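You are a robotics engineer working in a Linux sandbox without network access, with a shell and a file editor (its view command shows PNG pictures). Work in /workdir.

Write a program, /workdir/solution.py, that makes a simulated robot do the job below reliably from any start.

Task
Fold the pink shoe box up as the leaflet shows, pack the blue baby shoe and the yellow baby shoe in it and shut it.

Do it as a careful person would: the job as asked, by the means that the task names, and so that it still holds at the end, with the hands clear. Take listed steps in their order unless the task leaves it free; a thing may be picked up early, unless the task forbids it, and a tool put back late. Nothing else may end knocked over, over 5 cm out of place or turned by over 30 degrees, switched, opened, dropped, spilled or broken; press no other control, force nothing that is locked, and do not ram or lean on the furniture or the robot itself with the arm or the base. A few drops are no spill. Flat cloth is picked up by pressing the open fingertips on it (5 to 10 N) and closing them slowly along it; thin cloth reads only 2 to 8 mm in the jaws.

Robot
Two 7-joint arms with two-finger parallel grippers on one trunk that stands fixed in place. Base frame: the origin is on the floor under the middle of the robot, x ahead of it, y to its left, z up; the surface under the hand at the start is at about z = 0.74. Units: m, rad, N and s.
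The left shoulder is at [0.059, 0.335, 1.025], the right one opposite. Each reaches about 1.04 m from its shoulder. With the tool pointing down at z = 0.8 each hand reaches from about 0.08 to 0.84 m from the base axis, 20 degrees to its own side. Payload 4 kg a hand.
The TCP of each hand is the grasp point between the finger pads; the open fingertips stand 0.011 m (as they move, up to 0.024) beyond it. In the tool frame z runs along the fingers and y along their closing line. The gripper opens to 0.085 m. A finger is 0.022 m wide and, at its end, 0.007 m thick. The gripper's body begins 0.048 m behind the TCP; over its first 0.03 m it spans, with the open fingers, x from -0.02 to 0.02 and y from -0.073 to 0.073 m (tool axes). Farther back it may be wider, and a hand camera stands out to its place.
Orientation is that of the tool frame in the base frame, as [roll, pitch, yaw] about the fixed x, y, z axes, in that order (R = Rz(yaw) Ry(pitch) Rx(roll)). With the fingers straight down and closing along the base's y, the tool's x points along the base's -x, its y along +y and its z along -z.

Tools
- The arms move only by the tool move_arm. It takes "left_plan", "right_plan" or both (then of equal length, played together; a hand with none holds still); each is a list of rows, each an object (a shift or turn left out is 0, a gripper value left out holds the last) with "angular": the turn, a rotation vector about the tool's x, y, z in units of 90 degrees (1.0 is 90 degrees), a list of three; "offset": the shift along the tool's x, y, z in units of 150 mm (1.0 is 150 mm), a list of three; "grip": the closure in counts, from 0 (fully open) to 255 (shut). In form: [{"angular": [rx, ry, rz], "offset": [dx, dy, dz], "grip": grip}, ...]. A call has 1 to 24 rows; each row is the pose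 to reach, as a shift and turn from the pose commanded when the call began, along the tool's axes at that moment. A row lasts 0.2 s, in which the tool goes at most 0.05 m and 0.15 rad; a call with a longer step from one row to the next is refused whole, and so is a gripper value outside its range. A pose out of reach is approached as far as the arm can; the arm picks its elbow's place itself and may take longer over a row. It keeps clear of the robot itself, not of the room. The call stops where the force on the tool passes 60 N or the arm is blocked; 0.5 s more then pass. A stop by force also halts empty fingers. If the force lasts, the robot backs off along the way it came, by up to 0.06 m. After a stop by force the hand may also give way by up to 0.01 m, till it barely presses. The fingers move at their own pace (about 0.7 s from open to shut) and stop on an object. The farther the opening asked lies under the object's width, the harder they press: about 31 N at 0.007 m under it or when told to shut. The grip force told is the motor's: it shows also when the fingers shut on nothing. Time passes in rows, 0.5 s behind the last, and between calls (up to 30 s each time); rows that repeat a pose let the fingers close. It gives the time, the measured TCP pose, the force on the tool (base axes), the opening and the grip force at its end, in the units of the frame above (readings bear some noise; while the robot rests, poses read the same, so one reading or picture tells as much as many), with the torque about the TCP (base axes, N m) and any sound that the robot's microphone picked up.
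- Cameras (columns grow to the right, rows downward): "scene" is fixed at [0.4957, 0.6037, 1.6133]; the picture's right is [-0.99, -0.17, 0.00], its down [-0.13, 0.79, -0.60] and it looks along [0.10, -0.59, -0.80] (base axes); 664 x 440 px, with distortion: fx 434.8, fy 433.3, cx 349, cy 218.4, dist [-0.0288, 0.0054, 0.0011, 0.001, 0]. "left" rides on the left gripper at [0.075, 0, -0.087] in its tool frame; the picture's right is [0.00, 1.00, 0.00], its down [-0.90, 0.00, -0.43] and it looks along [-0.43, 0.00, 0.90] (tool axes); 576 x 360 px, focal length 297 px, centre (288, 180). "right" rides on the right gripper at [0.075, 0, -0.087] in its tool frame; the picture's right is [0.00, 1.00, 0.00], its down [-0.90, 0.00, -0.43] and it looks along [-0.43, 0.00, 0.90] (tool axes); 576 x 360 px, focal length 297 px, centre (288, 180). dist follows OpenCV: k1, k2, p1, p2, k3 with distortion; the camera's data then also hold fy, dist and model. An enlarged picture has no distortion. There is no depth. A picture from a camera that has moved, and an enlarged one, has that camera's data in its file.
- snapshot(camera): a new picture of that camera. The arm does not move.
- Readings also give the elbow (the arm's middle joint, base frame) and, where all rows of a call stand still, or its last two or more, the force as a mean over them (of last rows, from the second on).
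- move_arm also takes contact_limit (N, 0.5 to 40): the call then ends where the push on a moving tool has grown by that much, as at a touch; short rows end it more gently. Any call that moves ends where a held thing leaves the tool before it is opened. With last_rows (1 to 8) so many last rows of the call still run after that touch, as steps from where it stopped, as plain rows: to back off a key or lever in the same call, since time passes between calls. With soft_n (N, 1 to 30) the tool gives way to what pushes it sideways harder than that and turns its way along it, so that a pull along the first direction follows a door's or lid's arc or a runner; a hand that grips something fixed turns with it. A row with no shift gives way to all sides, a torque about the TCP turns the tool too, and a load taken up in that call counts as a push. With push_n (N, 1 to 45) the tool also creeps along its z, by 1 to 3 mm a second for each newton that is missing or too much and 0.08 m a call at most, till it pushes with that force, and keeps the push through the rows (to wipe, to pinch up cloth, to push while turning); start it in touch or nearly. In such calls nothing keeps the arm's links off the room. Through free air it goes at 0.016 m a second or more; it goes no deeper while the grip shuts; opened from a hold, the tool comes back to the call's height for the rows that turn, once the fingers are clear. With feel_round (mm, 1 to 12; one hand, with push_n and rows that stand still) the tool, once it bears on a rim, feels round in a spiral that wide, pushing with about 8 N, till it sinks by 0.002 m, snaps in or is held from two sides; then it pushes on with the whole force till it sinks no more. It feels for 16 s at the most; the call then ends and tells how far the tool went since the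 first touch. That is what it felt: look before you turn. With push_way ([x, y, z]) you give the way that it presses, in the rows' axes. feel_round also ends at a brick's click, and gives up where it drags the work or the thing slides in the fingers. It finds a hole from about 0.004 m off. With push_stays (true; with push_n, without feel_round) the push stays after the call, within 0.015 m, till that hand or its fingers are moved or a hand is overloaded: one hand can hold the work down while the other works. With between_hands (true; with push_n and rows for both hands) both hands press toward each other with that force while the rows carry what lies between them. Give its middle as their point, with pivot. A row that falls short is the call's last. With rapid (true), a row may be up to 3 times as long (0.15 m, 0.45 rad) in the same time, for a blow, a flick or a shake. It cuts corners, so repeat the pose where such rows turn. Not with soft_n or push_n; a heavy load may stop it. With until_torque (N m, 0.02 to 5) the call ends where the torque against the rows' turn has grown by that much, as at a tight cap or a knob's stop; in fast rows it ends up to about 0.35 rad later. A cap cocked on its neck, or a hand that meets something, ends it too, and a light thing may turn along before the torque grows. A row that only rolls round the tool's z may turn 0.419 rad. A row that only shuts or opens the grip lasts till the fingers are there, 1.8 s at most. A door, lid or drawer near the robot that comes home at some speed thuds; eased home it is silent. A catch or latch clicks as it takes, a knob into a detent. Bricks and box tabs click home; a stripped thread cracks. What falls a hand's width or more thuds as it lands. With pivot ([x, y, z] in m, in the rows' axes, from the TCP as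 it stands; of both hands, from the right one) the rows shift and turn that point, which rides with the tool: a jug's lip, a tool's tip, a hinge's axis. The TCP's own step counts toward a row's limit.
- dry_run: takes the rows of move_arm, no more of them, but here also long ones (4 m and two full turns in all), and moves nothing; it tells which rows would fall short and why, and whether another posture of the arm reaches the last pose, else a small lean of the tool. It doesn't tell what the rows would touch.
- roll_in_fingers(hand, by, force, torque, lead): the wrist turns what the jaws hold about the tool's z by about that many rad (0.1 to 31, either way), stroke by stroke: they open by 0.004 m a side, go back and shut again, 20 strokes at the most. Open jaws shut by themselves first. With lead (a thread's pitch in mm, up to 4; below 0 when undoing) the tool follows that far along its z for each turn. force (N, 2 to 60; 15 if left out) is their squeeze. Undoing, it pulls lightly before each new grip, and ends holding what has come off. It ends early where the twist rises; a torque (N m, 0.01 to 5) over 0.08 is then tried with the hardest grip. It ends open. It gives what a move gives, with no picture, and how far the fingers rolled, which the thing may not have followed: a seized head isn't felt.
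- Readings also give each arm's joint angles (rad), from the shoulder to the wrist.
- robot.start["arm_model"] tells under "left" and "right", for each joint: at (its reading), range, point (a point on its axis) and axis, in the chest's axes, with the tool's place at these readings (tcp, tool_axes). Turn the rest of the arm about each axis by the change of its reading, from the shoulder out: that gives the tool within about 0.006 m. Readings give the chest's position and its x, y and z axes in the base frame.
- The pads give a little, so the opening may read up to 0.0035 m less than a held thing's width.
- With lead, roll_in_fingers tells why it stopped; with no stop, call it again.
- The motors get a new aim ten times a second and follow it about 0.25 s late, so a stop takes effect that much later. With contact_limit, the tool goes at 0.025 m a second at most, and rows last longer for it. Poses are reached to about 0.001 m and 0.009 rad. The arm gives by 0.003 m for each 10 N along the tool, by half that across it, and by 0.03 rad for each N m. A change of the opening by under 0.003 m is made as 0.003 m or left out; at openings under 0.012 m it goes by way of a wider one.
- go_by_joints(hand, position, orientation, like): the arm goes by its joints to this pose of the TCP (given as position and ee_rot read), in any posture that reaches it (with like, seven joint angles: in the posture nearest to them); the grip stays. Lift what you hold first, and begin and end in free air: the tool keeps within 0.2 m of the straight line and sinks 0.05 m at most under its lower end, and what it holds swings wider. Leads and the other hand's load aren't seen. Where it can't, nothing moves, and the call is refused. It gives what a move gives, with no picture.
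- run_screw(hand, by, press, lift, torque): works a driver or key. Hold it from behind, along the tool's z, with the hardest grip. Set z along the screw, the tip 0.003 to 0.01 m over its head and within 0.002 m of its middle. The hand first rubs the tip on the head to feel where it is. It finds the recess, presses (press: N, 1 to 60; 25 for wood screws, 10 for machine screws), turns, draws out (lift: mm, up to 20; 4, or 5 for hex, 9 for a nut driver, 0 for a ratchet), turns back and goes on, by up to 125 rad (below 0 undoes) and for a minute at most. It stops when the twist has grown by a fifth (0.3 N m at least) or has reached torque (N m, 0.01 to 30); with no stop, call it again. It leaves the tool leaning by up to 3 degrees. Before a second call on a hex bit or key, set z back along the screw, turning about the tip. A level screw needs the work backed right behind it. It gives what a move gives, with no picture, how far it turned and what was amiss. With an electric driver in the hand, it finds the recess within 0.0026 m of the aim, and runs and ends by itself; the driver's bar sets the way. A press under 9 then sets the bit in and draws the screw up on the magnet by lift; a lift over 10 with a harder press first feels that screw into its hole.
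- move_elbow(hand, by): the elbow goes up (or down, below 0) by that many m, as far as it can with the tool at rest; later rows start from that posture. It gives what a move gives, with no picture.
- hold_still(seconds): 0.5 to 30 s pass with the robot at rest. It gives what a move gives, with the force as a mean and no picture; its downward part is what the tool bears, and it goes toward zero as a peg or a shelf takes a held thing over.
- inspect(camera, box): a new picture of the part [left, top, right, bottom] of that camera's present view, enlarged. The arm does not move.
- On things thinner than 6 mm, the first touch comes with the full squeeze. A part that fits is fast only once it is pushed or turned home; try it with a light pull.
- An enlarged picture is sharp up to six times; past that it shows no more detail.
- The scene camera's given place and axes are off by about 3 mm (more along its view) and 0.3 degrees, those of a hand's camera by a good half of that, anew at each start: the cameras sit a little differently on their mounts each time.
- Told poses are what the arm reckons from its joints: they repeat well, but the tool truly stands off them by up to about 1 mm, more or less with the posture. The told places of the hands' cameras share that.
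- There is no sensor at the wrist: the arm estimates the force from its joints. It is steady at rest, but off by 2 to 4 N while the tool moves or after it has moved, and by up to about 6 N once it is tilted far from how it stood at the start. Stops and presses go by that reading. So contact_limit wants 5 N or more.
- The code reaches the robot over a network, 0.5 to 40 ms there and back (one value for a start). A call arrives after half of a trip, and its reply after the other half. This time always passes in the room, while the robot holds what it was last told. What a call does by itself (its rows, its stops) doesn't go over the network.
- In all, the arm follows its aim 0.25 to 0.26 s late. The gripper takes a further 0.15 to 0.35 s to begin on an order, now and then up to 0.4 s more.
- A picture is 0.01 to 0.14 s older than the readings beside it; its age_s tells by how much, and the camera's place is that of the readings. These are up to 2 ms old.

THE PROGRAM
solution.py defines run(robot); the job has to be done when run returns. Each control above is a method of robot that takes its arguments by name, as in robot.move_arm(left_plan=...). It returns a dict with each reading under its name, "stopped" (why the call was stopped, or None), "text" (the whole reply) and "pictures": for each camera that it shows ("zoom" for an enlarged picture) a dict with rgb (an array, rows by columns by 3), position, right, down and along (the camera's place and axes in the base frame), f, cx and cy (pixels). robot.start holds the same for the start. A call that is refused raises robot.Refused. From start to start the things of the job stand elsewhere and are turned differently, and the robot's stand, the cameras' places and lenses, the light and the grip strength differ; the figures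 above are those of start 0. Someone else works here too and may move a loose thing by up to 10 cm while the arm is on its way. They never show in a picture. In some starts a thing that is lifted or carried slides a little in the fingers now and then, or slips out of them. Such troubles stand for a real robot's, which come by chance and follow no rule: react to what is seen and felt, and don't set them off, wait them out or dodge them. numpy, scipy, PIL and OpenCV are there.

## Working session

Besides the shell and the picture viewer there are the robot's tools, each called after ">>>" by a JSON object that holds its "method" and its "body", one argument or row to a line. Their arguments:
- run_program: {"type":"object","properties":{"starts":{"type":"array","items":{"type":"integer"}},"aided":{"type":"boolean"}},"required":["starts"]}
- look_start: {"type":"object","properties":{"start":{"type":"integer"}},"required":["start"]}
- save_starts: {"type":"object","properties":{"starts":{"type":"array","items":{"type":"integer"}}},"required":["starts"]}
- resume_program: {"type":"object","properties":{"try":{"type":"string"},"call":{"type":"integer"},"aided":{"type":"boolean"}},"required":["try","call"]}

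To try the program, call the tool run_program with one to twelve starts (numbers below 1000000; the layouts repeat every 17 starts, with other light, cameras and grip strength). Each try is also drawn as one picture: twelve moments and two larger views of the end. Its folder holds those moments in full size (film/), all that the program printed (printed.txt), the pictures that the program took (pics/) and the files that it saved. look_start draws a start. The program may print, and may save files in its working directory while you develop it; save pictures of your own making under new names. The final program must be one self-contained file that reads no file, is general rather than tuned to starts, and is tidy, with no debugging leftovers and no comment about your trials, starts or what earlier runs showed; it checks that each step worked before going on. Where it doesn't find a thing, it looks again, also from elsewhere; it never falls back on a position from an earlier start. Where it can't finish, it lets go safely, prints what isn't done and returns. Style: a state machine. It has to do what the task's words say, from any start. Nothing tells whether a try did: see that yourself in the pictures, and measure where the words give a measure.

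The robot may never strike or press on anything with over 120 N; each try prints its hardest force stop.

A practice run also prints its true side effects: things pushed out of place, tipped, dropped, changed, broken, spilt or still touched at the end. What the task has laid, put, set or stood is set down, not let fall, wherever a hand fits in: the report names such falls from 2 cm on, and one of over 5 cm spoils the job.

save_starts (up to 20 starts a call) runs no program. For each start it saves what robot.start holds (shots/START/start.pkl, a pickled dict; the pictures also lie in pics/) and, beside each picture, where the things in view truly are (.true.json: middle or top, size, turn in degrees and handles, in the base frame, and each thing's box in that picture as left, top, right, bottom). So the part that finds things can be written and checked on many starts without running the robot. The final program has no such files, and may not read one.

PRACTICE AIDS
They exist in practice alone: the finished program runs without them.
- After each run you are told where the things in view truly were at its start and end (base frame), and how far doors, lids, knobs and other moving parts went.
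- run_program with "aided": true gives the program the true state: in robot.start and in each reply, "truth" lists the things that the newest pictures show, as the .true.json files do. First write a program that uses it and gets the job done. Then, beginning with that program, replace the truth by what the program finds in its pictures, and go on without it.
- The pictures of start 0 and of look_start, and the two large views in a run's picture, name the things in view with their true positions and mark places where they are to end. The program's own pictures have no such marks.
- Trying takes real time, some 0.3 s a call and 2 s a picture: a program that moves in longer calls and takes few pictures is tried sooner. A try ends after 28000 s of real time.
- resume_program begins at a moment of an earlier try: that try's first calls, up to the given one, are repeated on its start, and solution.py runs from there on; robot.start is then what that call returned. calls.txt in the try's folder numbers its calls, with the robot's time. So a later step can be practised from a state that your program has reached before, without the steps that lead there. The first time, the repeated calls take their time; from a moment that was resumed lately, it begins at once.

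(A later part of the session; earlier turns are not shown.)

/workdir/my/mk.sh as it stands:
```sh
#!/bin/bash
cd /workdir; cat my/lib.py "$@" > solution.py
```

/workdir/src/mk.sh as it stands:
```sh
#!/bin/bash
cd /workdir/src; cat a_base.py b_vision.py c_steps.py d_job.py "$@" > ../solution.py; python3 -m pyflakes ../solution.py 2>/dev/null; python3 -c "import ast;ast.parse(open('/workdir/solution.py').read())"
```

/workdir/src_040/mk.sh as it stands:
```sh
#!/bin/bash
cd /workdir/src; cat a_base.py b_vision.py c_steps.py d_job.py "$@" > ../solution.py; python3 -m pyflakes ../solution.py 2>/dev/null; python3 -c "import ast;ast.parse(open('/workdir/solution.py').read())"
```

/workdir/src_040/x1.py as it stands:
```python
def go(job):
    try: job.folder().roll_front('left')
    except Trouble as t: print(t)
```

```bash
cd /workdir; cat src/d_job.py; cat src/dev_wrap.py
```

```text
# ------------------------------------------------------------------ the shoes

LANE = 38  # each shoe lies this far from the middle of the box
CARRY = 80  # height of the fingertips at which a shoe clears the walls
SWEPT = ((-188, 310, 98), (-131, 131, 150), (134, 259, 137), (-55, 55, 190))  # u from, u to, v
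WORKED_ON = SWEPT + ((100, 260, 180),)


def room(shoe, start, bench):
    """How far a shoe is from all that the card and the fingers pass over."""
    def gap(frame, areas):
        u, v, _ = frame.to_local(shoe.spine()).T
        return min(np.hypot(u - np.clip(u, low, high), np.maximum(abs(v) - half, 0)).min()
                   for low, high, half in areas)

    way = [start.toward(bench, share) for share in np.linspace(0, 1, 9)]
    return min(gap(bench, WORKED_ON), *(gap(frame, SWEPT) for frame in way)) - 25


def lane_of(shoe, box, slack=0):
    """The side of the box (1 left, -1 right) in which a shoe lies well, or 0."""
    u, v, _ = box.to_local(shoe.spine()).T
    side = np.sign(v[1])
    return side * np.all((abs(u - 3) < 43 + slack) & (abs(side * v - 45) < 21 + slack))


def carry_shoe(arms, hand, shoe, goal, floor, look_closer, height):
    """Picks a shoe up by its waist and sets it down at the goal, `floor` over the table."""
    def over(place, w, gap):
        heading = 180 + SIGN[hand] * wrap(SIGN[hand] * place.yaw, -25, 180)
        return np.array([*place.origin[:2], TABLE_Z + w, heading, 0, 0, gap])

    arms.travel({hand: over(shoe, 120, 76)}, height)
    arms.move({hand: [over(shoe, 120, 76)] * 2})
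    shoe = look_closer()
    arms.move({hand: [over(shoe, 62, 76)] * 2})
    if arms.move({hand: [over(shoe, 11, 76)]}, step=7, touch=12):
        raise Trouble('a finger met something beside the shoe')
    arms.move({hand: [over(shoe, 9, 50)] + [over(shoe, 9, 0)] * 5}, step=20)
    width = arms.width(hand)
    if not 22 < width < 56:
        raise Trouble('the shoe is not in the jaws')
    grip = width - 10
    arms.move({hand: [over(shoe, 9, grip), over(shoe, CARRY, grip), over(goal, CARRY, grip)]},
              step=35, turn=12, carrying=True)
    arms.move({hand: [over(goal, floor + 9, grip)]}, step=7, touch=10, carrying=True)
    if arms.actual(hand)[2] > TABLE_Z + floor + 28:
        arms.move({hand: [over(goal, CARRY, grip), over(shoe, CARRY, grip)]}, step=35, turn=12, carrying=True)
        arms.move({hand: [over(shoe, 9, grip)]}, step=7, touch=10, carrying=True)
    released = np.array([*arms.aim[hand][:6], width + 9])
    arms.move({hand: [released] * 4 + [raised(released, 70)]}, step=25)


# ---------------------------------------------------------- the state machine

STATES = ('find', 'clear', 'square', 'calibrate', 'left side', 'right side', 'left ears', 'right ears',
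          'front', 'left wing', 'right wing', 'flap', 'back', 'blue shoe', 'yellow shoe', 'lid')
COLOURS = ('blue', 'yellow')
TRIES = 5
BENCH_X = 387  # here the box's floor is on the table and the flap is within reach
VIEW_U = {'front': -40, 'left wing': 115, 'right wing': 115, 'flap': 115}  # where to look from
LOOKOUTS = ((470, 190), (410, 320), (530, 130), (520, 320))

# For each folding state, where its creases have to come to rest: least, usual, most.
RESTS = {'front': {'front': (82, 90, 100), 'ridge': (60, 90, 120), 'inner': (60, 90, 120)},
         'flap': {'flap': (36, 51, 90)},
         'back': {'back': (26, 36, 90), 'lid': (-20, 0, 60)},
         'lid': {'back': (82, 89, 100), 'lid': (86, 93, 110), 'flap': (36, 86, 150)}}
for side in HANDS:
    ears = f'{side} front ear', f'{side} back ear'
    RESTS[f'{side} side'] = {f'{side} side': (78, 85, 105), **dict.fromkeys(ears, (-60, -12, 100))}
    RESTS[f'{side} ears'] = dict.fromkeys(ears, (70, 84, 115))
    RESTS[f'{side} wing'] = {f'{side} wing': (87, 94, 125)}
    RESTS['front'].update({f'{side} side': (78, 90, 105), ears[0]: (0, 90, 150)})
    RESTS['lid'][ears[1]] = 0, 90, 150


class Job:
    """Acts in one state, looks at the outcome, and goes to the first state that is not done."""

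    def __init__(self, robot):
        self.robot = robot
        self.arms = Arms(robot)
        self.mounts = {camera: np.zeros(6) for camera in (*HANDS, 'scene')}
        self.views = []
        self.box = Box(Frame(470, 0, 0))
        self.box_seen = False
        self.last_action = None
        self.bench = None
        self.shoes = {}
        self.done = set()
        self.tries = Counter()

    def run(self):
        state = 'find'
        while state and self.tries[state] < TRIES + 3 * (state in ('find', 'square')):
            self.tries[state] += 1
            for step in (self.act, self.check):
                try:
                    step(state)
                except (Trouble, self.robot.Refused) as trouble:
                    print(f'{state}: {trouble}')
                    self.let_go()
            state = next((state for state in STATES if not self.is_done(state)), None)
        if state:
            print('Not done:', ', '.join(STATES[STATES.index(state):]))
        else:
            print('The box is folded, packed and shut.')

    def is_done(self, state):
        if state == 'find':
            return self.box_seen and len(self.shoes) == len(COLOURS)
        if 'lid' in self.done:
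            return True
        if state == 'clear':
            return not self.shoes_in_the_way()
        if state == 'square':
            return self.on_bench()
        if state.endswith('shoe'):
            return self.packed(state.split()[0])
        if state.endswith('ears') and 'front' not in self.done:
            return state in self.done and self.at_rest(state, self.box)
        return state in self.done

    def act(self, state):
        *which, action = state.split()
        getattr(self, 'do_' + action)(*which)

    def check(self, state):
        if state != 'find':
            self.last_action, self.box_seen = state, False
            x, y, _ = self.box.frame.origin
            self.view_from(Frame(x, y, 0), (VIEW_U.get(state, 10), 130, 215), 180, (10, 0))
            self.locate(HANDS)

    def in_shape(self, state, box):
        return all(least < box.folds.get(crease, 0) < most for crease, (least, _, most) in RESTS[state].items())

    def at_rest(self, state, box):
        return self.in_shape(state, box) and (state != 'front' or self.arms.clicked)

    # Looking

    def look(self, cameras):
        return [View(camera, self.robot.snapshot(camera=camera)['pictures'][camera], self.mounts[camera])
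                for camera in cameras]

    def headroom(self):
        """A height at which the fingertips pass over the box."""
        return 245 if self.tries['lid'] else 195 if self.tries['back'] else 125

    def view_from(self, frame, tip, heading, lean):
        goals = {hand: frame.pose(hand, tip, heading, lean) for hand in HANDS}
        self.arms.travel(goals, self.headroom())
        for hand in HANDS:
            self.arms.settle(hand, 20 if heading == 180 else 180)

    def locate(self, cameras):
        """Takes pictures, finds the box and the shoes, and judges the last action by them."""
        self.views = self.look(cameras)
        self.box_seen = self.locate_box(search=False) or self.locate_box(search=True)
        for colour in COLOURS:
            found = list(filter(None, (find_shoe(view, colour) for view in self.views)))
            if found:
                self.shoes[colour] = min(found, key=lambda shoe: shoe.doubt)

    def locate_box(self, search):
        """Tries the shape that the last action should have left, then the shape before it."""
        close, state = self.views[:2], self.last_action
        hoped = {crease: usual for crease, (_, usual, _) in RESTS.get(state, {}).items()}
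        shapes = [{**self.box.folds, **hoped}] + [{**dict.fromkeys(hoped, 0), **self.box.folds}] * bool(hoped)
        seen = False
        for guess in [Box(self.box.frame, folds) for folds in shapes]:
            box = measure_box(close, search_box(self.views, guess) if search else guess, guess.folds if search else hoped)
            if is_seen(close, box):
                self.box, seen = box, True
                if hoped and self.at_rest(state, box):
                    self.done.add(state)
                    break
        return seen

    def confirm(self):
        views = self.look(HANDS)
        if all(max(view.misfit(box) for view in views) > 0.09
               for box in (refold(views, self.box, creases) for creases in ((), self.box.folds))):
            raise Trouble('the box has been moved')

    # What has to hold

    def worker(self):
        return 'left' if self.bench.origin[1] >= 0 else 'right'

    def on_bench(self):
        u, v, _ = self.bench.to_local(self.box.frame.origin)
        return bool(self.tries['square']) and -7 < u < 15 and abs(v) < 22 and abs(self.box.frame.yaw) < 5

    def shoes_in_the_way(self):
        if 'back' in self.done:
            return []
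        start = self.box.frame
        return [colour for colour, shoe in self.shoes.items()
                if room(shoe, start, start if self.on_bench() else self.bench) < 5]

    def packed(self, colour):
        slack = 0 if self.tries[colour + ' shoe'] < 3 else 12
        return bool(self.tries['lid'] or lane_of(self.shoes[colour], self.box.frame, slack))

    # The states

    def folder(self):
        return Folder(self.arms, self.box.frame, self.confirm)

    def do_find(self):
        x, y = LOOKOUTS[(self.tries['find'] - 1) % len(LOOKOUTS)]
        self.view_from(Frame(x, 0, 0), (0, y, 300), 180, (15, 0))
        self.locate((*HANDS, 'scene'))
        if self.bench is None and self.is_done('find'):
            def merit(bench):
                least = min(room(shoe, self.box.frame, bench) for shoe in self.shoes.values())
                return min(least, 25) - 0.1 * abs(bench.origin[1])

            self.bench = max((Frame(BENCH_X, y, 0) for y in range(-30, 31, 5)), key=merit)

    def do_clear(self):
        colour = self.shoes_in_the_way()[0]
        shoe = self.shoes[colour]

        def is_free(spot):
            points = spot.to_base([(u, v, 0) for u in range(-60, 61, 20) for v in range(-60, 61, 20)])
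            bare = np.max([sample(np.float32(view.table), view.project(points)) for view in self.views], 0) > 0.5
            own = np.linalg.norm(points[:, None] - shoe.spine(), axis=2).min(1) < 45
            return room(spot, self.box.frame, self.bench) > 22 and (bare | own).mean() > 0.95

        side = np.sign(shoe.origin[1] - self.box.frame.origin[1])
        spots = [Shoe(x, side * y, 0) for x in range(370, 541, 20) for y in range(190, 421, 10)]
        spot = next(filter(is_free, sorted(spots, key=shoe.distance)), None)
        if spot is None:
            self.shoes.pop(colour)
            raise Trouble('no free place in view for the shoe')
        self.move_shoe(colour, spot, 0)

    def do_square(self):
        self.folder().slide_to(self.bench, [hand for hand in HANDS if f'{hand} side' in self.done], self.headroom())
        self.box = Box(self.bench, self.box.folds)

    def do_calibrate(self):
        """Views of the flat blank from two directions tell how the cameras sit on the hands."""
        views = self.views[:2]
        self.view_from(self.box.frame, (60, 130, 190), 270, (0, 25))
        views += self.look(HANDS)
        box = fit_box(views, self.box, calibrate=True)
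        if max(view.misfit(box) for view in views) > 0.03:
            raise Trouble('the box has been moved')
        self.mounts.update({view.camera: view.mount for view in views})
        self.done.add('calibrate')

    def do_side(self, hand):
        self.folder().fold_side(hand)

    def do_ears(self, hand):
        ears = [(end, self.box.folds[f'{hand} {name} ear']) for end, name in ((-1, 'front'), (1, 'back'))]
        self.folder().fold_ears(hand, [(end, angle) for end, angle in ears if not 76 < angle < 110])

    def do_front(self):
        folder, hand = self.folder(), self.worker()
        if self.in_shape('front', self.box):
            folder.reach_for_front(hand)
        else:
            self.arms.clicked = False
            folder.raise_front(hand)
            folder.tuck_front(hand)
        folder.lock_front(hand)

    def do_wing(self, hand):
        self.folder().fold_wing(hand)

    def do_flap(self):
        self.folder().crease_flap(self.worker())

    def do_back(self):
        self.folder().raise_back(self.worker(), max(0, self.box.folds.get('back', 0)))

    def do_shoe(self, colour):
        frame = self.box.frame
        taken = sum(lane_of(shoe, frame, 12) for other, shoe in self.shoes.items() if other != colour)
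        side = -taken or np.sign(frame.to_local(self.shoes[colour].origin)[1])
        self.move_shoe(colour, Frame(*frame.to_base([3, side * LANE, 0])[:2], frame.yaw), 2 * SKIN)

    def do_lid(self):
        u, w = on_lid(self.box.folds['back'], self.box.folds['back'] + self.box.folds['lid'], LID)
        start = min(np.degrees(np.arctan2(w, u - FLOOR_U)) - 3, 68)
        self.folder().shut_lid(self.worker(), start, 185 if self.tries['lid'] == 1 else 245)

    def move_shoe(self, colour, goal, floor):
        shoe = self.shoes.pop(colour)
        hand = 'left' if shoe.origin[1] + goal.origin[1] > 2 * self.box.frame.origin[1] else 'right'

        def look_closer():
            view, = self.look([hand])
            seen = find_shoe(view, colour)
            if seen is None or seen.distance(shoe) > 30 or view.misfit(self.box) > 0.15:
                raise Trouble('the shoe or the box has been moved')
            return seen

        carry_shoe(self.arms, hand, shoe, goal, floor, look_closer, self.headroom())

    def let_go(self):
        """Opens fingers that pinch something and lifts the hands off the work, the upper one first."""
        for hand in sorted(HANDS, key=lambda hand: -self.arms.actual(hand)[2]):
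            width = self.arms.width(hand)
            pose = np.array([*self.arms.actual(hand)[:6], min(width + 10, 85) if width > 1.5 else 0])
            try:
                self.arms.move({hand: [pose] * 4 + [raised(pose, 125)]}, step=15)
            except (Trouble, self.robot.Refused) as trouble:
                print(f'letting go: {trouble}')


def run(robot):
    Job(robot).run()


import pickle, traceback
np.set_printoptions(precision=1,suppress=True,linewidth=200)
SPY=[True]
def short(n): return ''.join(w[0] for w in n.split()).upper() if ' ' in n else n
def instrument(job):
    robot=job.robot; arms=job.arms; note=arms.note; mv=arms.move; look=job.look; check=job.check; k=[0]; prev={}; cur=['']
    def log(*a):
        with open('log.txt','a') as f: print(*a,file=f)
    def logged(reading):
        note(reading)
        extra=[l[:90] for l in reading['text'].split('\n') if not l.startswith(('stops so far','time','left_','right_','chest','left joints','right joints'))]
        if extra: log('  TEXT',robot._n,extra)
    arms.note=logged
    def move(*a,**kw):
        try: return mv(*a,**kw)
        finally:
            for h in a[0]:
                R=arms.reading
                log(robot._n,R['time'],h[0],'q',arms.aim[h],'give',arms.give(h),'w',round(arms.width(h),1),'F',np.array(R[h+'_force']),'j',np.degrees(R.get(h+'_joint angles',[0])).round().astype(int))
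            if 'truth' in robot.start and SPY[0]: spy()
    seen={}
    def spy(cams=('scene',)):
        T={}
        for c in cams: T.update({x['name'].replace('pink shoe box ',''):x for x in robot.snapshot(camera=c)['truth']})
        now={n:t['now'] for n,t in T.items() if 'now' in t}
        b=T.get('pink shoe box')
        log('  TRUE',b and (np.array(b['centre'])*1000,round(b['yaw']+90,1)),' '.join(f'{short(n)}={a:.0f}' for n,a in sorted(now.items()) if abs(a-seen.get(n,0))>1))
        seen.update(now)
    job.spy=spy
    arms.move=move
    snap=robot.snapshot; pics={}
    class Tap:
        def __getattr__(s,n): return getattr(robot,n)
        def snapshot(s,camera):
            r=snap(camera=camera); pics[camera]=r['pictures'][camera]; return r
    job.robot=Tap()
    def state(): return dict(frame=(*job.box.frame.origin[:2],job.box.frame.yaw),folds=dict(job.box.folds),mounts=dict(job.mounts),done=set(job.done),tries=dict(job.tries),bench=job.bench and tuple(job.bench.origin[:2]),shoes={c:(*s.origin[:2],s.yaw) for c,s in job.shoes.items()},n=robot._n)
    def look2(cams):
        pics.clear(); V=look(cams); k[0]+=1
        pickle.dump(dict(pics=dict(pics),state=state()),open(f'v{k[0]:02d}.pkl','wb'))
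        log('LOOK',k[0],'n',robot._n,'misfit before',[round(float(v.misfit(job.box)),3) for v in V]); return V
    job.look=look2
    def check2(st):
        try: check(st)
        finally:
            b=job.box; sh={c:np.array([*b.frame.to_local(s.origin)[:2],wrap(s.yaw-b.frame.yaw,-90,180)]).round().astype(int) for c,s in job.shoes.items()}
            log('STATE',st,'v',k[0],'n',robot._n,'t',arms.reading['time'],'seen',job.box_seen,'ok',st in job.done,b.frame.origin[:2],round(b.frame.yaw,1),' '.join(f'{short(n)}={a:.0f}' for n,a in b.folds.items() if abs(a-prev.get(n,999))>1.5),*[f'{c[0]}{x}' for c,x in sh.items()],'mis',[round(float(v.misfit(b)),3) for v in job.views[:2]],'agr',int(agreement(job.views[:2],b)))
            prev.update(b.folds); pickle.dump(state(),open(f'state{robot._n}.pkl','wb'))
    job.check=check2
    return job
def restore(job,s):
    job.box=Box(Frame(*s['frame']),s['folds']); job.box_seen=True; job.mounts=s['mounts']; job.done=set(s['done']); job.tries=Counter(s['tries'])
    job.bench=Frame(*s['bench'],0); job.shoes={c:Shoe(*x) for c,x in s['shoes'].items()}
def run(robot):
    try: instrument(Job(robot)).run()
    except Exception: print(traceback.format_exc()[-900:])
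```

```bash
cd /workdir; cat src/b_vision.py; cat src/xlib.py src/x1.py; cat my/lg.sh
```

```text
# ------------------------------------------------------------ the box's shape

def flip(outline, u=1, v=1):
    return [(u * a, v * b) for a, b in outline]


def symmetric(half):
    return half + flip(half, v=-1)[::-1]


class Panel:
    """A piece of the blank. It folds up about the crease through its first corner."""

    def __init__(self, parent, outward, outline):
        self.parent = parent
        self.axis = np.cross([*outward, 0], [0, 0, 1])
        self.hinge = np.array([*outline[0], SKIN])
        self.outline = np.float32(outline)
        if cv2.contourArea(self.outline, True) < 0:
            self.outline = self.outline[::-1].copy()
        self.next = np.roll(self.outline, -1, 0)


def make_panels():
    ridge_end = -LID_START - RIDGE
    tab = [(FRONT_END, 71), (-188, 69), (-188, 38), (FRONT_END, 36)]
    ear = [(SIDE_U, 99.3), (130.7, 99.3), (130.7, 137.5), (111, 147.8), (SIDE_U, 147.8)]
    side = [(SIDE_U, FLOOR_V), (SIDE_U, FLOOR_V + SIDE), (-SIDE_U, FLOOR_V + SIDE), (-SIDE_U, FLOOR_V)]
    wing = [(134, LID_V), (136, 101), (142, 110), (152, 119), (167, 128), (183, 137), (242, 137), (259, LID_V)]
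    panels = {
        'floor': Panel(None, (1, 0), symmetric([(FLOOR_U, FLOOR_V), (-FLOOR_U, FLOOR_V)])),
        'front': Panel('floor', (-1, 0), symmetric([(-FLOOR_U, 97.8), (-LID_START, 97.8)])),
        'ridge': Panel('front', (-1, 0), symmetric([(-LID_START, 94), (ridge_end, 94)])),
        'inner': Panel('ridge', (-1, 0), symmetric([(ridge_end, 94), (FRONT_END, 91)] + tab)),
        'back': Panel('floor', (1, 0), symmetric([(FLOOR_U, 97.2), (LID_START, 97.2)])),
        'lid': Panel('back', (1, 0), symmetric([(LID_START, 93.2), (LID_END, 93.2)])),
        'flap': Panel('lid', (1, 0), symmetric([(LID_END, 88), (LID_END + FLAP, 76.2)]))}
    for hand, v in SIGN.items():
        panels[hand + ' side'] = Panel('floor', (0, v), flip(side, v=v))
        panels[hand + ' front ear'] = Panel(hand + ' side', (-1, 0), flip(ear, -1, v))
        panels[hand + ' back ear'] = Panel(hand + ' side', (1, 0), flip(ear, 1, v))
        panels[hand + ' wing'] = Panel('lid', (0, v), flip(wing, v=v))
    return panels


def make_faces():
    """Each panel's two faces and its edges, and whether they are pink: cut edges are not."""
    def level(points, w):
        return [(*point, w) for point in points]

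    faces = []
    for name, panel in PANELS.items():
        faces += [(name, level(panel.outline, 2 * SKIN), 1), (name, level(panel.outline[::-1], 0), 1)]
        for a, b in zip(panel.outline, panel.next):
            creased = any(cv2.pointPolygonTest(other.outline, ((a + b) / 2).tolist(), True) > -0.1
                          for other in PANELS.values() if other is not panel)
            faces.append((name, level([a, b], 0) + level([b, a], 2 * SKIN), int(creased)))
    for v in SIGN.values():
        slot = [(-68.7, 53.5 * v - 18.5), (-65, 53.5 * v - 18.5), (-65, 53.5 * v + 18.5), (-68.7, 53.5 * v + 18.5)]
        faces.append(('floor', level(slot, 2 * SKIN + 0.01), 0))
    return faces


PANELS = make_panels()
FACES = make_faces()
CORNERS = np.vstack([corners for _, corners, _ in FACES])
FACE_ENDS = np.cumsum([len(corners) for _, corners, _ in FACES])
CORNER_PANEL = np.array([list(PANELS).index(name) for name, corners, _ in FACES for _ in corners])
FACE_CORNERS = np.split(np.arange(len(CORNERS)), FACE_ENDS[:-1])
MARKS = [(a, b, share) for face, (_, corners, _) in zip(FACE_CORNERS, FACES) if np.ptp(CORNERS[face, 2]) == 0
         for a, b in zip(face, np.roll(face, -1))
         for length in [np.linalg.norm(CORNERS[a] - CORNERS[b])]
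         for share in np.arange(2.5, length - 2, 4) / length]
MARK_FROM, MARK_TO, MARK_SHARE = map(np.array, zip(*MARKS))


class Box:
    """Where the box stands and how far each crease is folded."""

    def __init__(self, frame, folds=()):
        self.frame = frame
        self.folds = dict(folds)

    def folded(self, folds):
        return Box(self.frame, {**self.folds, **folds})

    def corners(self):
        return self.place(CORNERS, CORNER_PANEL)

    def place(self, points, panels):
        """Where points of the flat blank are now; `panels` numbers the panel of each."""
        placed = {None: (self.frame.axes, self.frame.origin)}
        for name, panel in PANELS.items():
            axes, origin = placed[panel.parent]
            if name in self.folds:
                turn = rotation(panel.axis * self.folds[name])
                axes, origin = axes @ turn, origin + axes @ (panel.hinge - turn @ panel.hinge)
            placed[name] = axes, origin
        axes, origins = (np.array(part)[panels] for part in zip(*(placed[name] for name in PANELS)))
        return np.einsum('nij,nj->ni', axes, points) + origins


# --------------------------------------------------------------------- seeing

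TABLE_HUE = -0.23, -0.13  # log of red and of blue over green, in white light


def sample(image, pixels, outside=0):
    x, y = np.float32(pixels).reshape(-1, pixels.shape[-2], 2).transpose(2, 0, 1)
    return cv2.remap(image, x, y, cv2.INTER_LINEAR, borderValue=outside).reshape(pixels.shape[:-1])


def opened(mask, size):
    return cv2.morphologyEx(np.uint8(mask), cv2.MORPH_OPEN, np.ones((size, size))) > 0


class View:
    """A picture with its camera. `mount` is the camera's shift and turn off its told place."""

    def __init__(self, camera, picture, mount):
        self.camera, self.mount = camera, mount
        self.place = np.array(picture['position']) * 1000
        self.axes = np.array([picture['right'], picture['down'], picture['along']])
        self.focus = np.array([picture['f'], picture.get('fy', picture['f'])])
        self.centre = np.array([picture['cx'], picture['cy']]) - 0.5
        rgb = np.float32(picture['rgb'])
        if 'dist' in picture:
            lens = np.array([[self.focus[0], 0, self.centre[0]], [0, self.focus[1], self.centre[1]], [0, 0, 1]])
            rgb = cv2.undistort(rgb, lens, np.array(picture['dist']))
        self.rgb = cv2.GaussianBlur(rgb, (0, 0), 0.7)
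        red, green, blue = self.rgb.transpose(2, 0, 1)
        self.purple = red + blue - 2 * green
        warm, cool = np.log((red + 8) / (green + 8)), np.log((blue + 8) / (green + 8))
        greenish = (warm < -0.05) & (warm + cool < -0.15) & (green > 40)
        if greenish.sum() > 3000:
            warm += TABLE_HUE[0] - np.median(warm[greenish])
            cool += TABLE_HUE[1] - np.median(cool[greenish])
        self.pink = np.float32(np.clip((warm + cool) / 0.36, 0, 1) * np.clip(warm / 0.2, 0, 1))
        self.table = (warm + cool < -0.14) & (warm < -0.08)
        self.dyed = {'blue': (cool - warm > 0.27) & (cool > 0.07), 'yellow': (cool < -0.45) & (warm > 0)}
        hidden = opened((self.pink < 0.5) & ~self.table, 7)
        self.evidence = np.float32(np.where(hidden, 0, 2 * self.pink - 1))

    def project(self, points, mount=None):
        mount = self.mount if mount is None else mount
        local = (points - self.place) @ self.axes.T @ rotation(mount[3:]).T + mount[:3]
        return local[..., :2] / np.maximum(local[..., 2:], 10) * self.focus + self.centre

    def on_level(self, pixels, height):
        """Where the pixels' rays meet the level `height` over the table."""
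        axes = rotation(self.mount[3:]) @ self.axes
        place = self.place - self.mount[:3] @ axes
        rays = np.column_stack([(pixels - self.centre) / self.focus, np.ones(len(pixels))]) @ axes
        return place + rays * (TABLE_Z + height - place[2]) / np.minimum(rays[:, 2:], -1e-3)

    def draw(self, corners):
        """How pink each pixel would be with the box's corners at these places."""
        rows, columns = self.pink.shape
        image = np.zeros((2 * rows, 2 * columns), np.uint8)
        pixels = np.float32(2 * self.project(corners) + 0.5)
        for index in np.argsort([corners[face, 2].mean() for face in FACE_CORNERS]):
            outline = pixels[FACE_CORNERS[index]]
            if cv2.contourArea(outline, True) < 0:
                cv2.fillPoly(image, [np.int32(outline * 8)], 255 * FACES[index][2], shift=3)
        return np.float32(cv2.resize(image, (columns, rows), interpolation=cv2.INTER_AREA)) / 255

    def marks(self, corners, mount=None):
        """Points along the panels' outlines, as pixels."""
        return self.project(corners[MARK_FROM] + MARK_SHARE[:, None] * (corners[MARK_TO] - corners[MARK_FROM]), mount)

    def match_edges(self, corners, reach):
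        """Finds the pink's border beside each mark at which the drawn box has one.

        Returns those marks, their outward directions, and the border's distances.
        """
        pixels, drawn, ends = self.marks(corners), self.draw(corners), self.project(corners)
        outward = (ends[MARK_TO] - ends[MARK_FROM])[:, ::-1] * [-1, 1]
        outward /= np.linalg.norm(outward, axis=1, keepdims=True) + 1e-9
        outward[sample(drawn, pixels + outward) > sample(drawn, pixels - outward)] *= -1
        inside, outside = (sample(drawn, pixels + np.multiply.outer(steps, outward), np.nan)
                           for steps in ([-2.5, -1.2], [1.2, 2]))
        chosen = np.flatnonzero((inside.min(0) > 0.7) & (outside.max(0) < 0.3))
        if not chosen.size:
            return chosen, np.zeros((0, 2)), np.zeros(0)
        steps = np.arange(-reach - 2, reach + 2.1, 0.5)
        across = pixels[chosen] + np.multiply.outer(steps, outward[chosen])
        pink, purple = sample(self.pink, across, np.nan), sample(self.purple, across)
        fall = purple[2:-4] - purple[4:-2] + 0.5 * (purple[1:-5] - purple[5:-1])
        before, peak, after = fall[:-2], fall[1:-1], fall[2:]
        border = (peak > before) & (peak >= after) & (peak > 12) & (pink[:-8] > 0.6) & (pink[8:] < 0.5)
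        places = np.where(border, steps[4:-4, None] + 0.25 * (after - before) / (2 * peak - before - after + 1e-6), 99)
        nearest = places[np.abs(places).argmin(0), np.arange(chosen.size)]
        found = nearest < 99
        return chosen[found], outward[chosen[found]], nearest[found]

    def misfit(self, box):
        """The share of the box's picture that is plainly not where it should be."""
        drawn = self.draw(box.corners()) > 0.5
        _, patches = cv2.connectedComponents(np.uint8(self.pink > 0.5))
        card = np.isin(patches, patches[drawn]) & (patches > 0)
        wrong = opened(drawn & self.table | ~drawn & card, 6)
        return wrong.sum() / max(drawn.sum(), 10000)


def fit_box(views, box, calibrate=False):
    """Fits the box's place and folds to the edges in the views; if asked, the cameras' mounts too."""
    names, cameras = list(box.folds), sorted({view.camera for view in views}) if calibrate else []
    mounts = {view.camera: view.mount for view in views}
    values = np.concatenate([[*box.frame.origin[:2], box.frame.yaw, *box.folds.values()],
                             *(mounts[camera] for camera in cameras)])
    spread = np.array([5] * 3 + [1] * len(names) + [0.5, 0.5, 0.5, 0.05, 0.05, 0.05] * len(cameras))
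    first = np.concatenate([values[:3 + len(names)], np.zeros(6 * len(cameras))])

    def unpack(values):
        return (Box(Frame(*values[:3]), zip(names, values[3:])),
                {**mounts, **dict(zip(cameras, values[3 + len(names):].reshape(-1, 6)))})

    def offsets(values, matches):
        trial, trial_mounts = unpack(values)
        corners = trial.corners()
        return np.concatenate([(view.marks(corners, trial_mounts[view.camera])[chosen] * outward).sum(1)
                               for view, (chosen, outward, _) in zip(views, matches)])

    for reach in (14, 10, 7, 5, 3, 3, 3):
        matches = [view.match_edges(box.corners(), reach) for view in views]
        misses = np.concatenate([distances for _, _, distances in matches])
        here = offsets(values, matches)
        slopes = np.array([offsets(values + 0.01 * unit, matches) - here for unit in np.eye(len(values))]) / 0.01
        weighted = slopes / (1 + (3 * misses / reach) ** 2)
        values = values + np.linalg.solve(weighted @ slopes.T + np.diag(spread ** -2.0),
                                          weighted @ misses + (first - values) / spread ** 2)
        box, fitted = unpack(values)
        for view in views:
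            view.mount = fitted[view.camera]
    return box


def agreement(views, box):
    corners = box.corners()
    return sum((view.draw(corners) * view.evidence).sum() for view in views)


def find_fold(views, box, crease):
    """The box with that angle for one crease which looks most like the views."""
    now = box.folds[crease]
    trials = [box.folded({crease: angle}) for angle in np.arange(wrap(now, -30, 4), 150, 4)]
    return max(trials, key=lambda trial: agreement(views, trial) - abs(trial.folds[crease] - now))


def search_box(views, box):
    """Looks all over the table for the place where the box covers the most pink."""
    spots = np.array([(u, v, SKIN, number) for u in range(-180, 310, 20) for v in range(-140, 141, 20)
                      for number, panel in enumerate(PANELS.values())
                      if cv2.pointPolygonTest(panel.outline, (u, v), False) > 0])
    points = Box(Frame(0, 0, 0), box.folds).place(spots[:, :3], np.int32(spots[:, 3]))
    maps = [cv2.GaussianBlur(np.where(view.table, -1, view.pink), (0, 0), 3) for view in views]
    best, size = np.array([480.0, 0, 0]), np.array([240, 300, 90])
    for count in (33, 7, 7):
        steps = np.linspace(-1, 1, count)
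        places = np.array([(*(best[:2] + size[:2] * [x, y]), 0) for x in steps for y in steps])
        scores = np.array([sum(sample(image, view.project(points @ rotation([0, 0, yaw]).T + places[:, None])).sum(1)
                               for view, image in zip(views, maps)) for yaw in best[2] + size[2] * steps])
        turn, place = np.unravel_index(scores.argmax(), scores.shape)
        best = np.array([*places[place, :2], best[2] + size[2] * steps[turn]])
        size = 3 * size / (count - 1)
    return Box(Frame(*best), box.folds)


def refold(views, box, creases):
    for crease in 2 * list(creases):
        box = find_fold(views, box, crease)
    return box


def measure_box(views, guess, creases):
    return fit_box(views, refold(views, fit_box(views, guess), creases))


def is_seen(views, box):
    return max(view.misfit(box) for view in views) < 0.03 and agreement(views, box) > 20000


class Shoe(Frame):
    """A shoe's place; its length lies along u. `doubt` is how far its size was off."""

    def __init__(self, x, y, yaw, doubt=0):
        super().__init__(x, y, yaw)
        self.doubt = doubt

    def spine(self):
        return self.to_base([[u, 0, 0] for u in (-30, 0, 30)])


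def find_shoe(view, colour, height=17):
    """The patch most like a shoe, partly in this colour and partly white, or None."""
    dyed = opened(view.dyed[colour], 3)
    _, patches, stats, _ = cv2.connectedComponentsWithStats(np.uint8(dyed))
    found = []
    for index in 1 + np.flatnonzero(stats[1:, cv2.CC_STAT_AREA] > 80):
        patch = patches == index
        bright = view.rgb.min(2) > 0.6 * np.median(view.rgb[patch].max(1))
        white = bright & ~view.table & (view.pink < 0.5) & ~dyed
        joined = cv2.morphologyEx(np.uint8(dyed | white), cv2.MORPH_CLOSE, np.ones((3, 3)))
        _, parts = cv2.connectedComponents(np.uint8(opened(joined, 5)))
        whole = (parts == np.bincount(parts[patch]).argmax()) & (parts > 0)
        if not whole.any() or whole[[0, -1]].any() or whole[:, [0, -1]].any():
            continue
        points = view.on_level(np.argwhere(whole)[:, ::-1], height)[:, :2]
        axes = np.linalg.eigh(np.cov(points.T))[1]
        low, high = (points @ axes).min(0), (points @ axes).max(0)
        width, length = high - low
        if 28 < width < 85 and 75 < length < 145 and 0.06 < white[whole].mean() < 0.9:
            yaw = np.degrees(np.arctan2(axes[1, 1], axes[0, 1]))
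            found.append(Shoe(*(axes @ (low + high) / 2), yaw, np.hypot(width - 48, length - 105)))
    return min(found, key=lambda shoe: shoe.doubt, default=None)

def fine(job,start=0,stop=999,split=True):
    """prints true front angles after every waypoint"""
    arms=job.arms; mv=arms.move; robot=job.robot; SPY[0]=False; hand=job.worker(); n=[0]; on=[False]
    def tell():
        T={x['name'].replace('pink shoe box ',''):x for x in robot.snapshot(camera='scene')['truth']}
        g=lambda k:T[k]['now'] if k in T else float('nan')
        b=np.array(T['pink shoe box']['centre'])*1000 if 'pink shoe box' in T else job.box.frame.origin
        a=arms.actual(hand); u,v,w=job.box.frame.to_local(a[:3]); gv=arms.give(hand)
        with open('fine.txt','a') as f: print(f"{n[0]} tip {u:.1f} {w:.1f} gap {arms.width(hand):.0f} give {gv[0]:.1f} {gv[2]:.1f} | box {b[0]-job.box.frame.origin[0]:.0f} FW {g('front wall'):.0f} WT {g('wall top'):.0f} IW {g('inner wall'):.0f} ears {g('left front ear'):.0f} {g('right front ear'):.0f}"+(' click' if arms.clicked else ''),file=f)
    def split_move(paths,**k):
        if arms.aim[hand][2]<TABLE_Z+20: on[0]=True
        if not on[0]: return mv(paths,**k)
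        n[0]+=1
        if n[0]>stop: raise Trouble('end')
        if split and n[0]>=start and (split is True or n[0] in split):
            for i in range(max(map(len,paths.values()))):
                r=mv({h:[p[min(i,len(p)-1)]] for h,p in paths.items()},**k); tell()
        else:
            r=mv(paths,**k)
            if n[0]>=start: tell()
        return r
    arms.move=split_move
def go(job):
    fine(job,2,60,split=())
    try: job.do_front()
    except Trouble as t: print(t)
#!/bin/bash
# compact log
sed 's/q \[/[/; s/  */ /g; s/array//; s/\[ /[/g; s/ \]/]/g; s/\.\([] ]\)/\1/g' "$1" | cut -c1-${2:-150}
```

```bash
cd /workdir; src/mk.sh dev_wrap.py; tail -5 solution.py; nproc
```

```text
    job.box=Box(Frame(*s['frame']),s['folds']); job.box_seen=True; job.mounts=s['mounts']; job.done=set(s['done']); job.tries=Counter(s['tries'])
    job.bench=Frame(*s['bench'],0); job.shoes={c:Shoe(*x) for c,x in s['shoes'].items()}
def run(robot):
    try: instrument(Job(robot)).run()
    except Exception: print(traceback.format_exc()[-900:])
2
```

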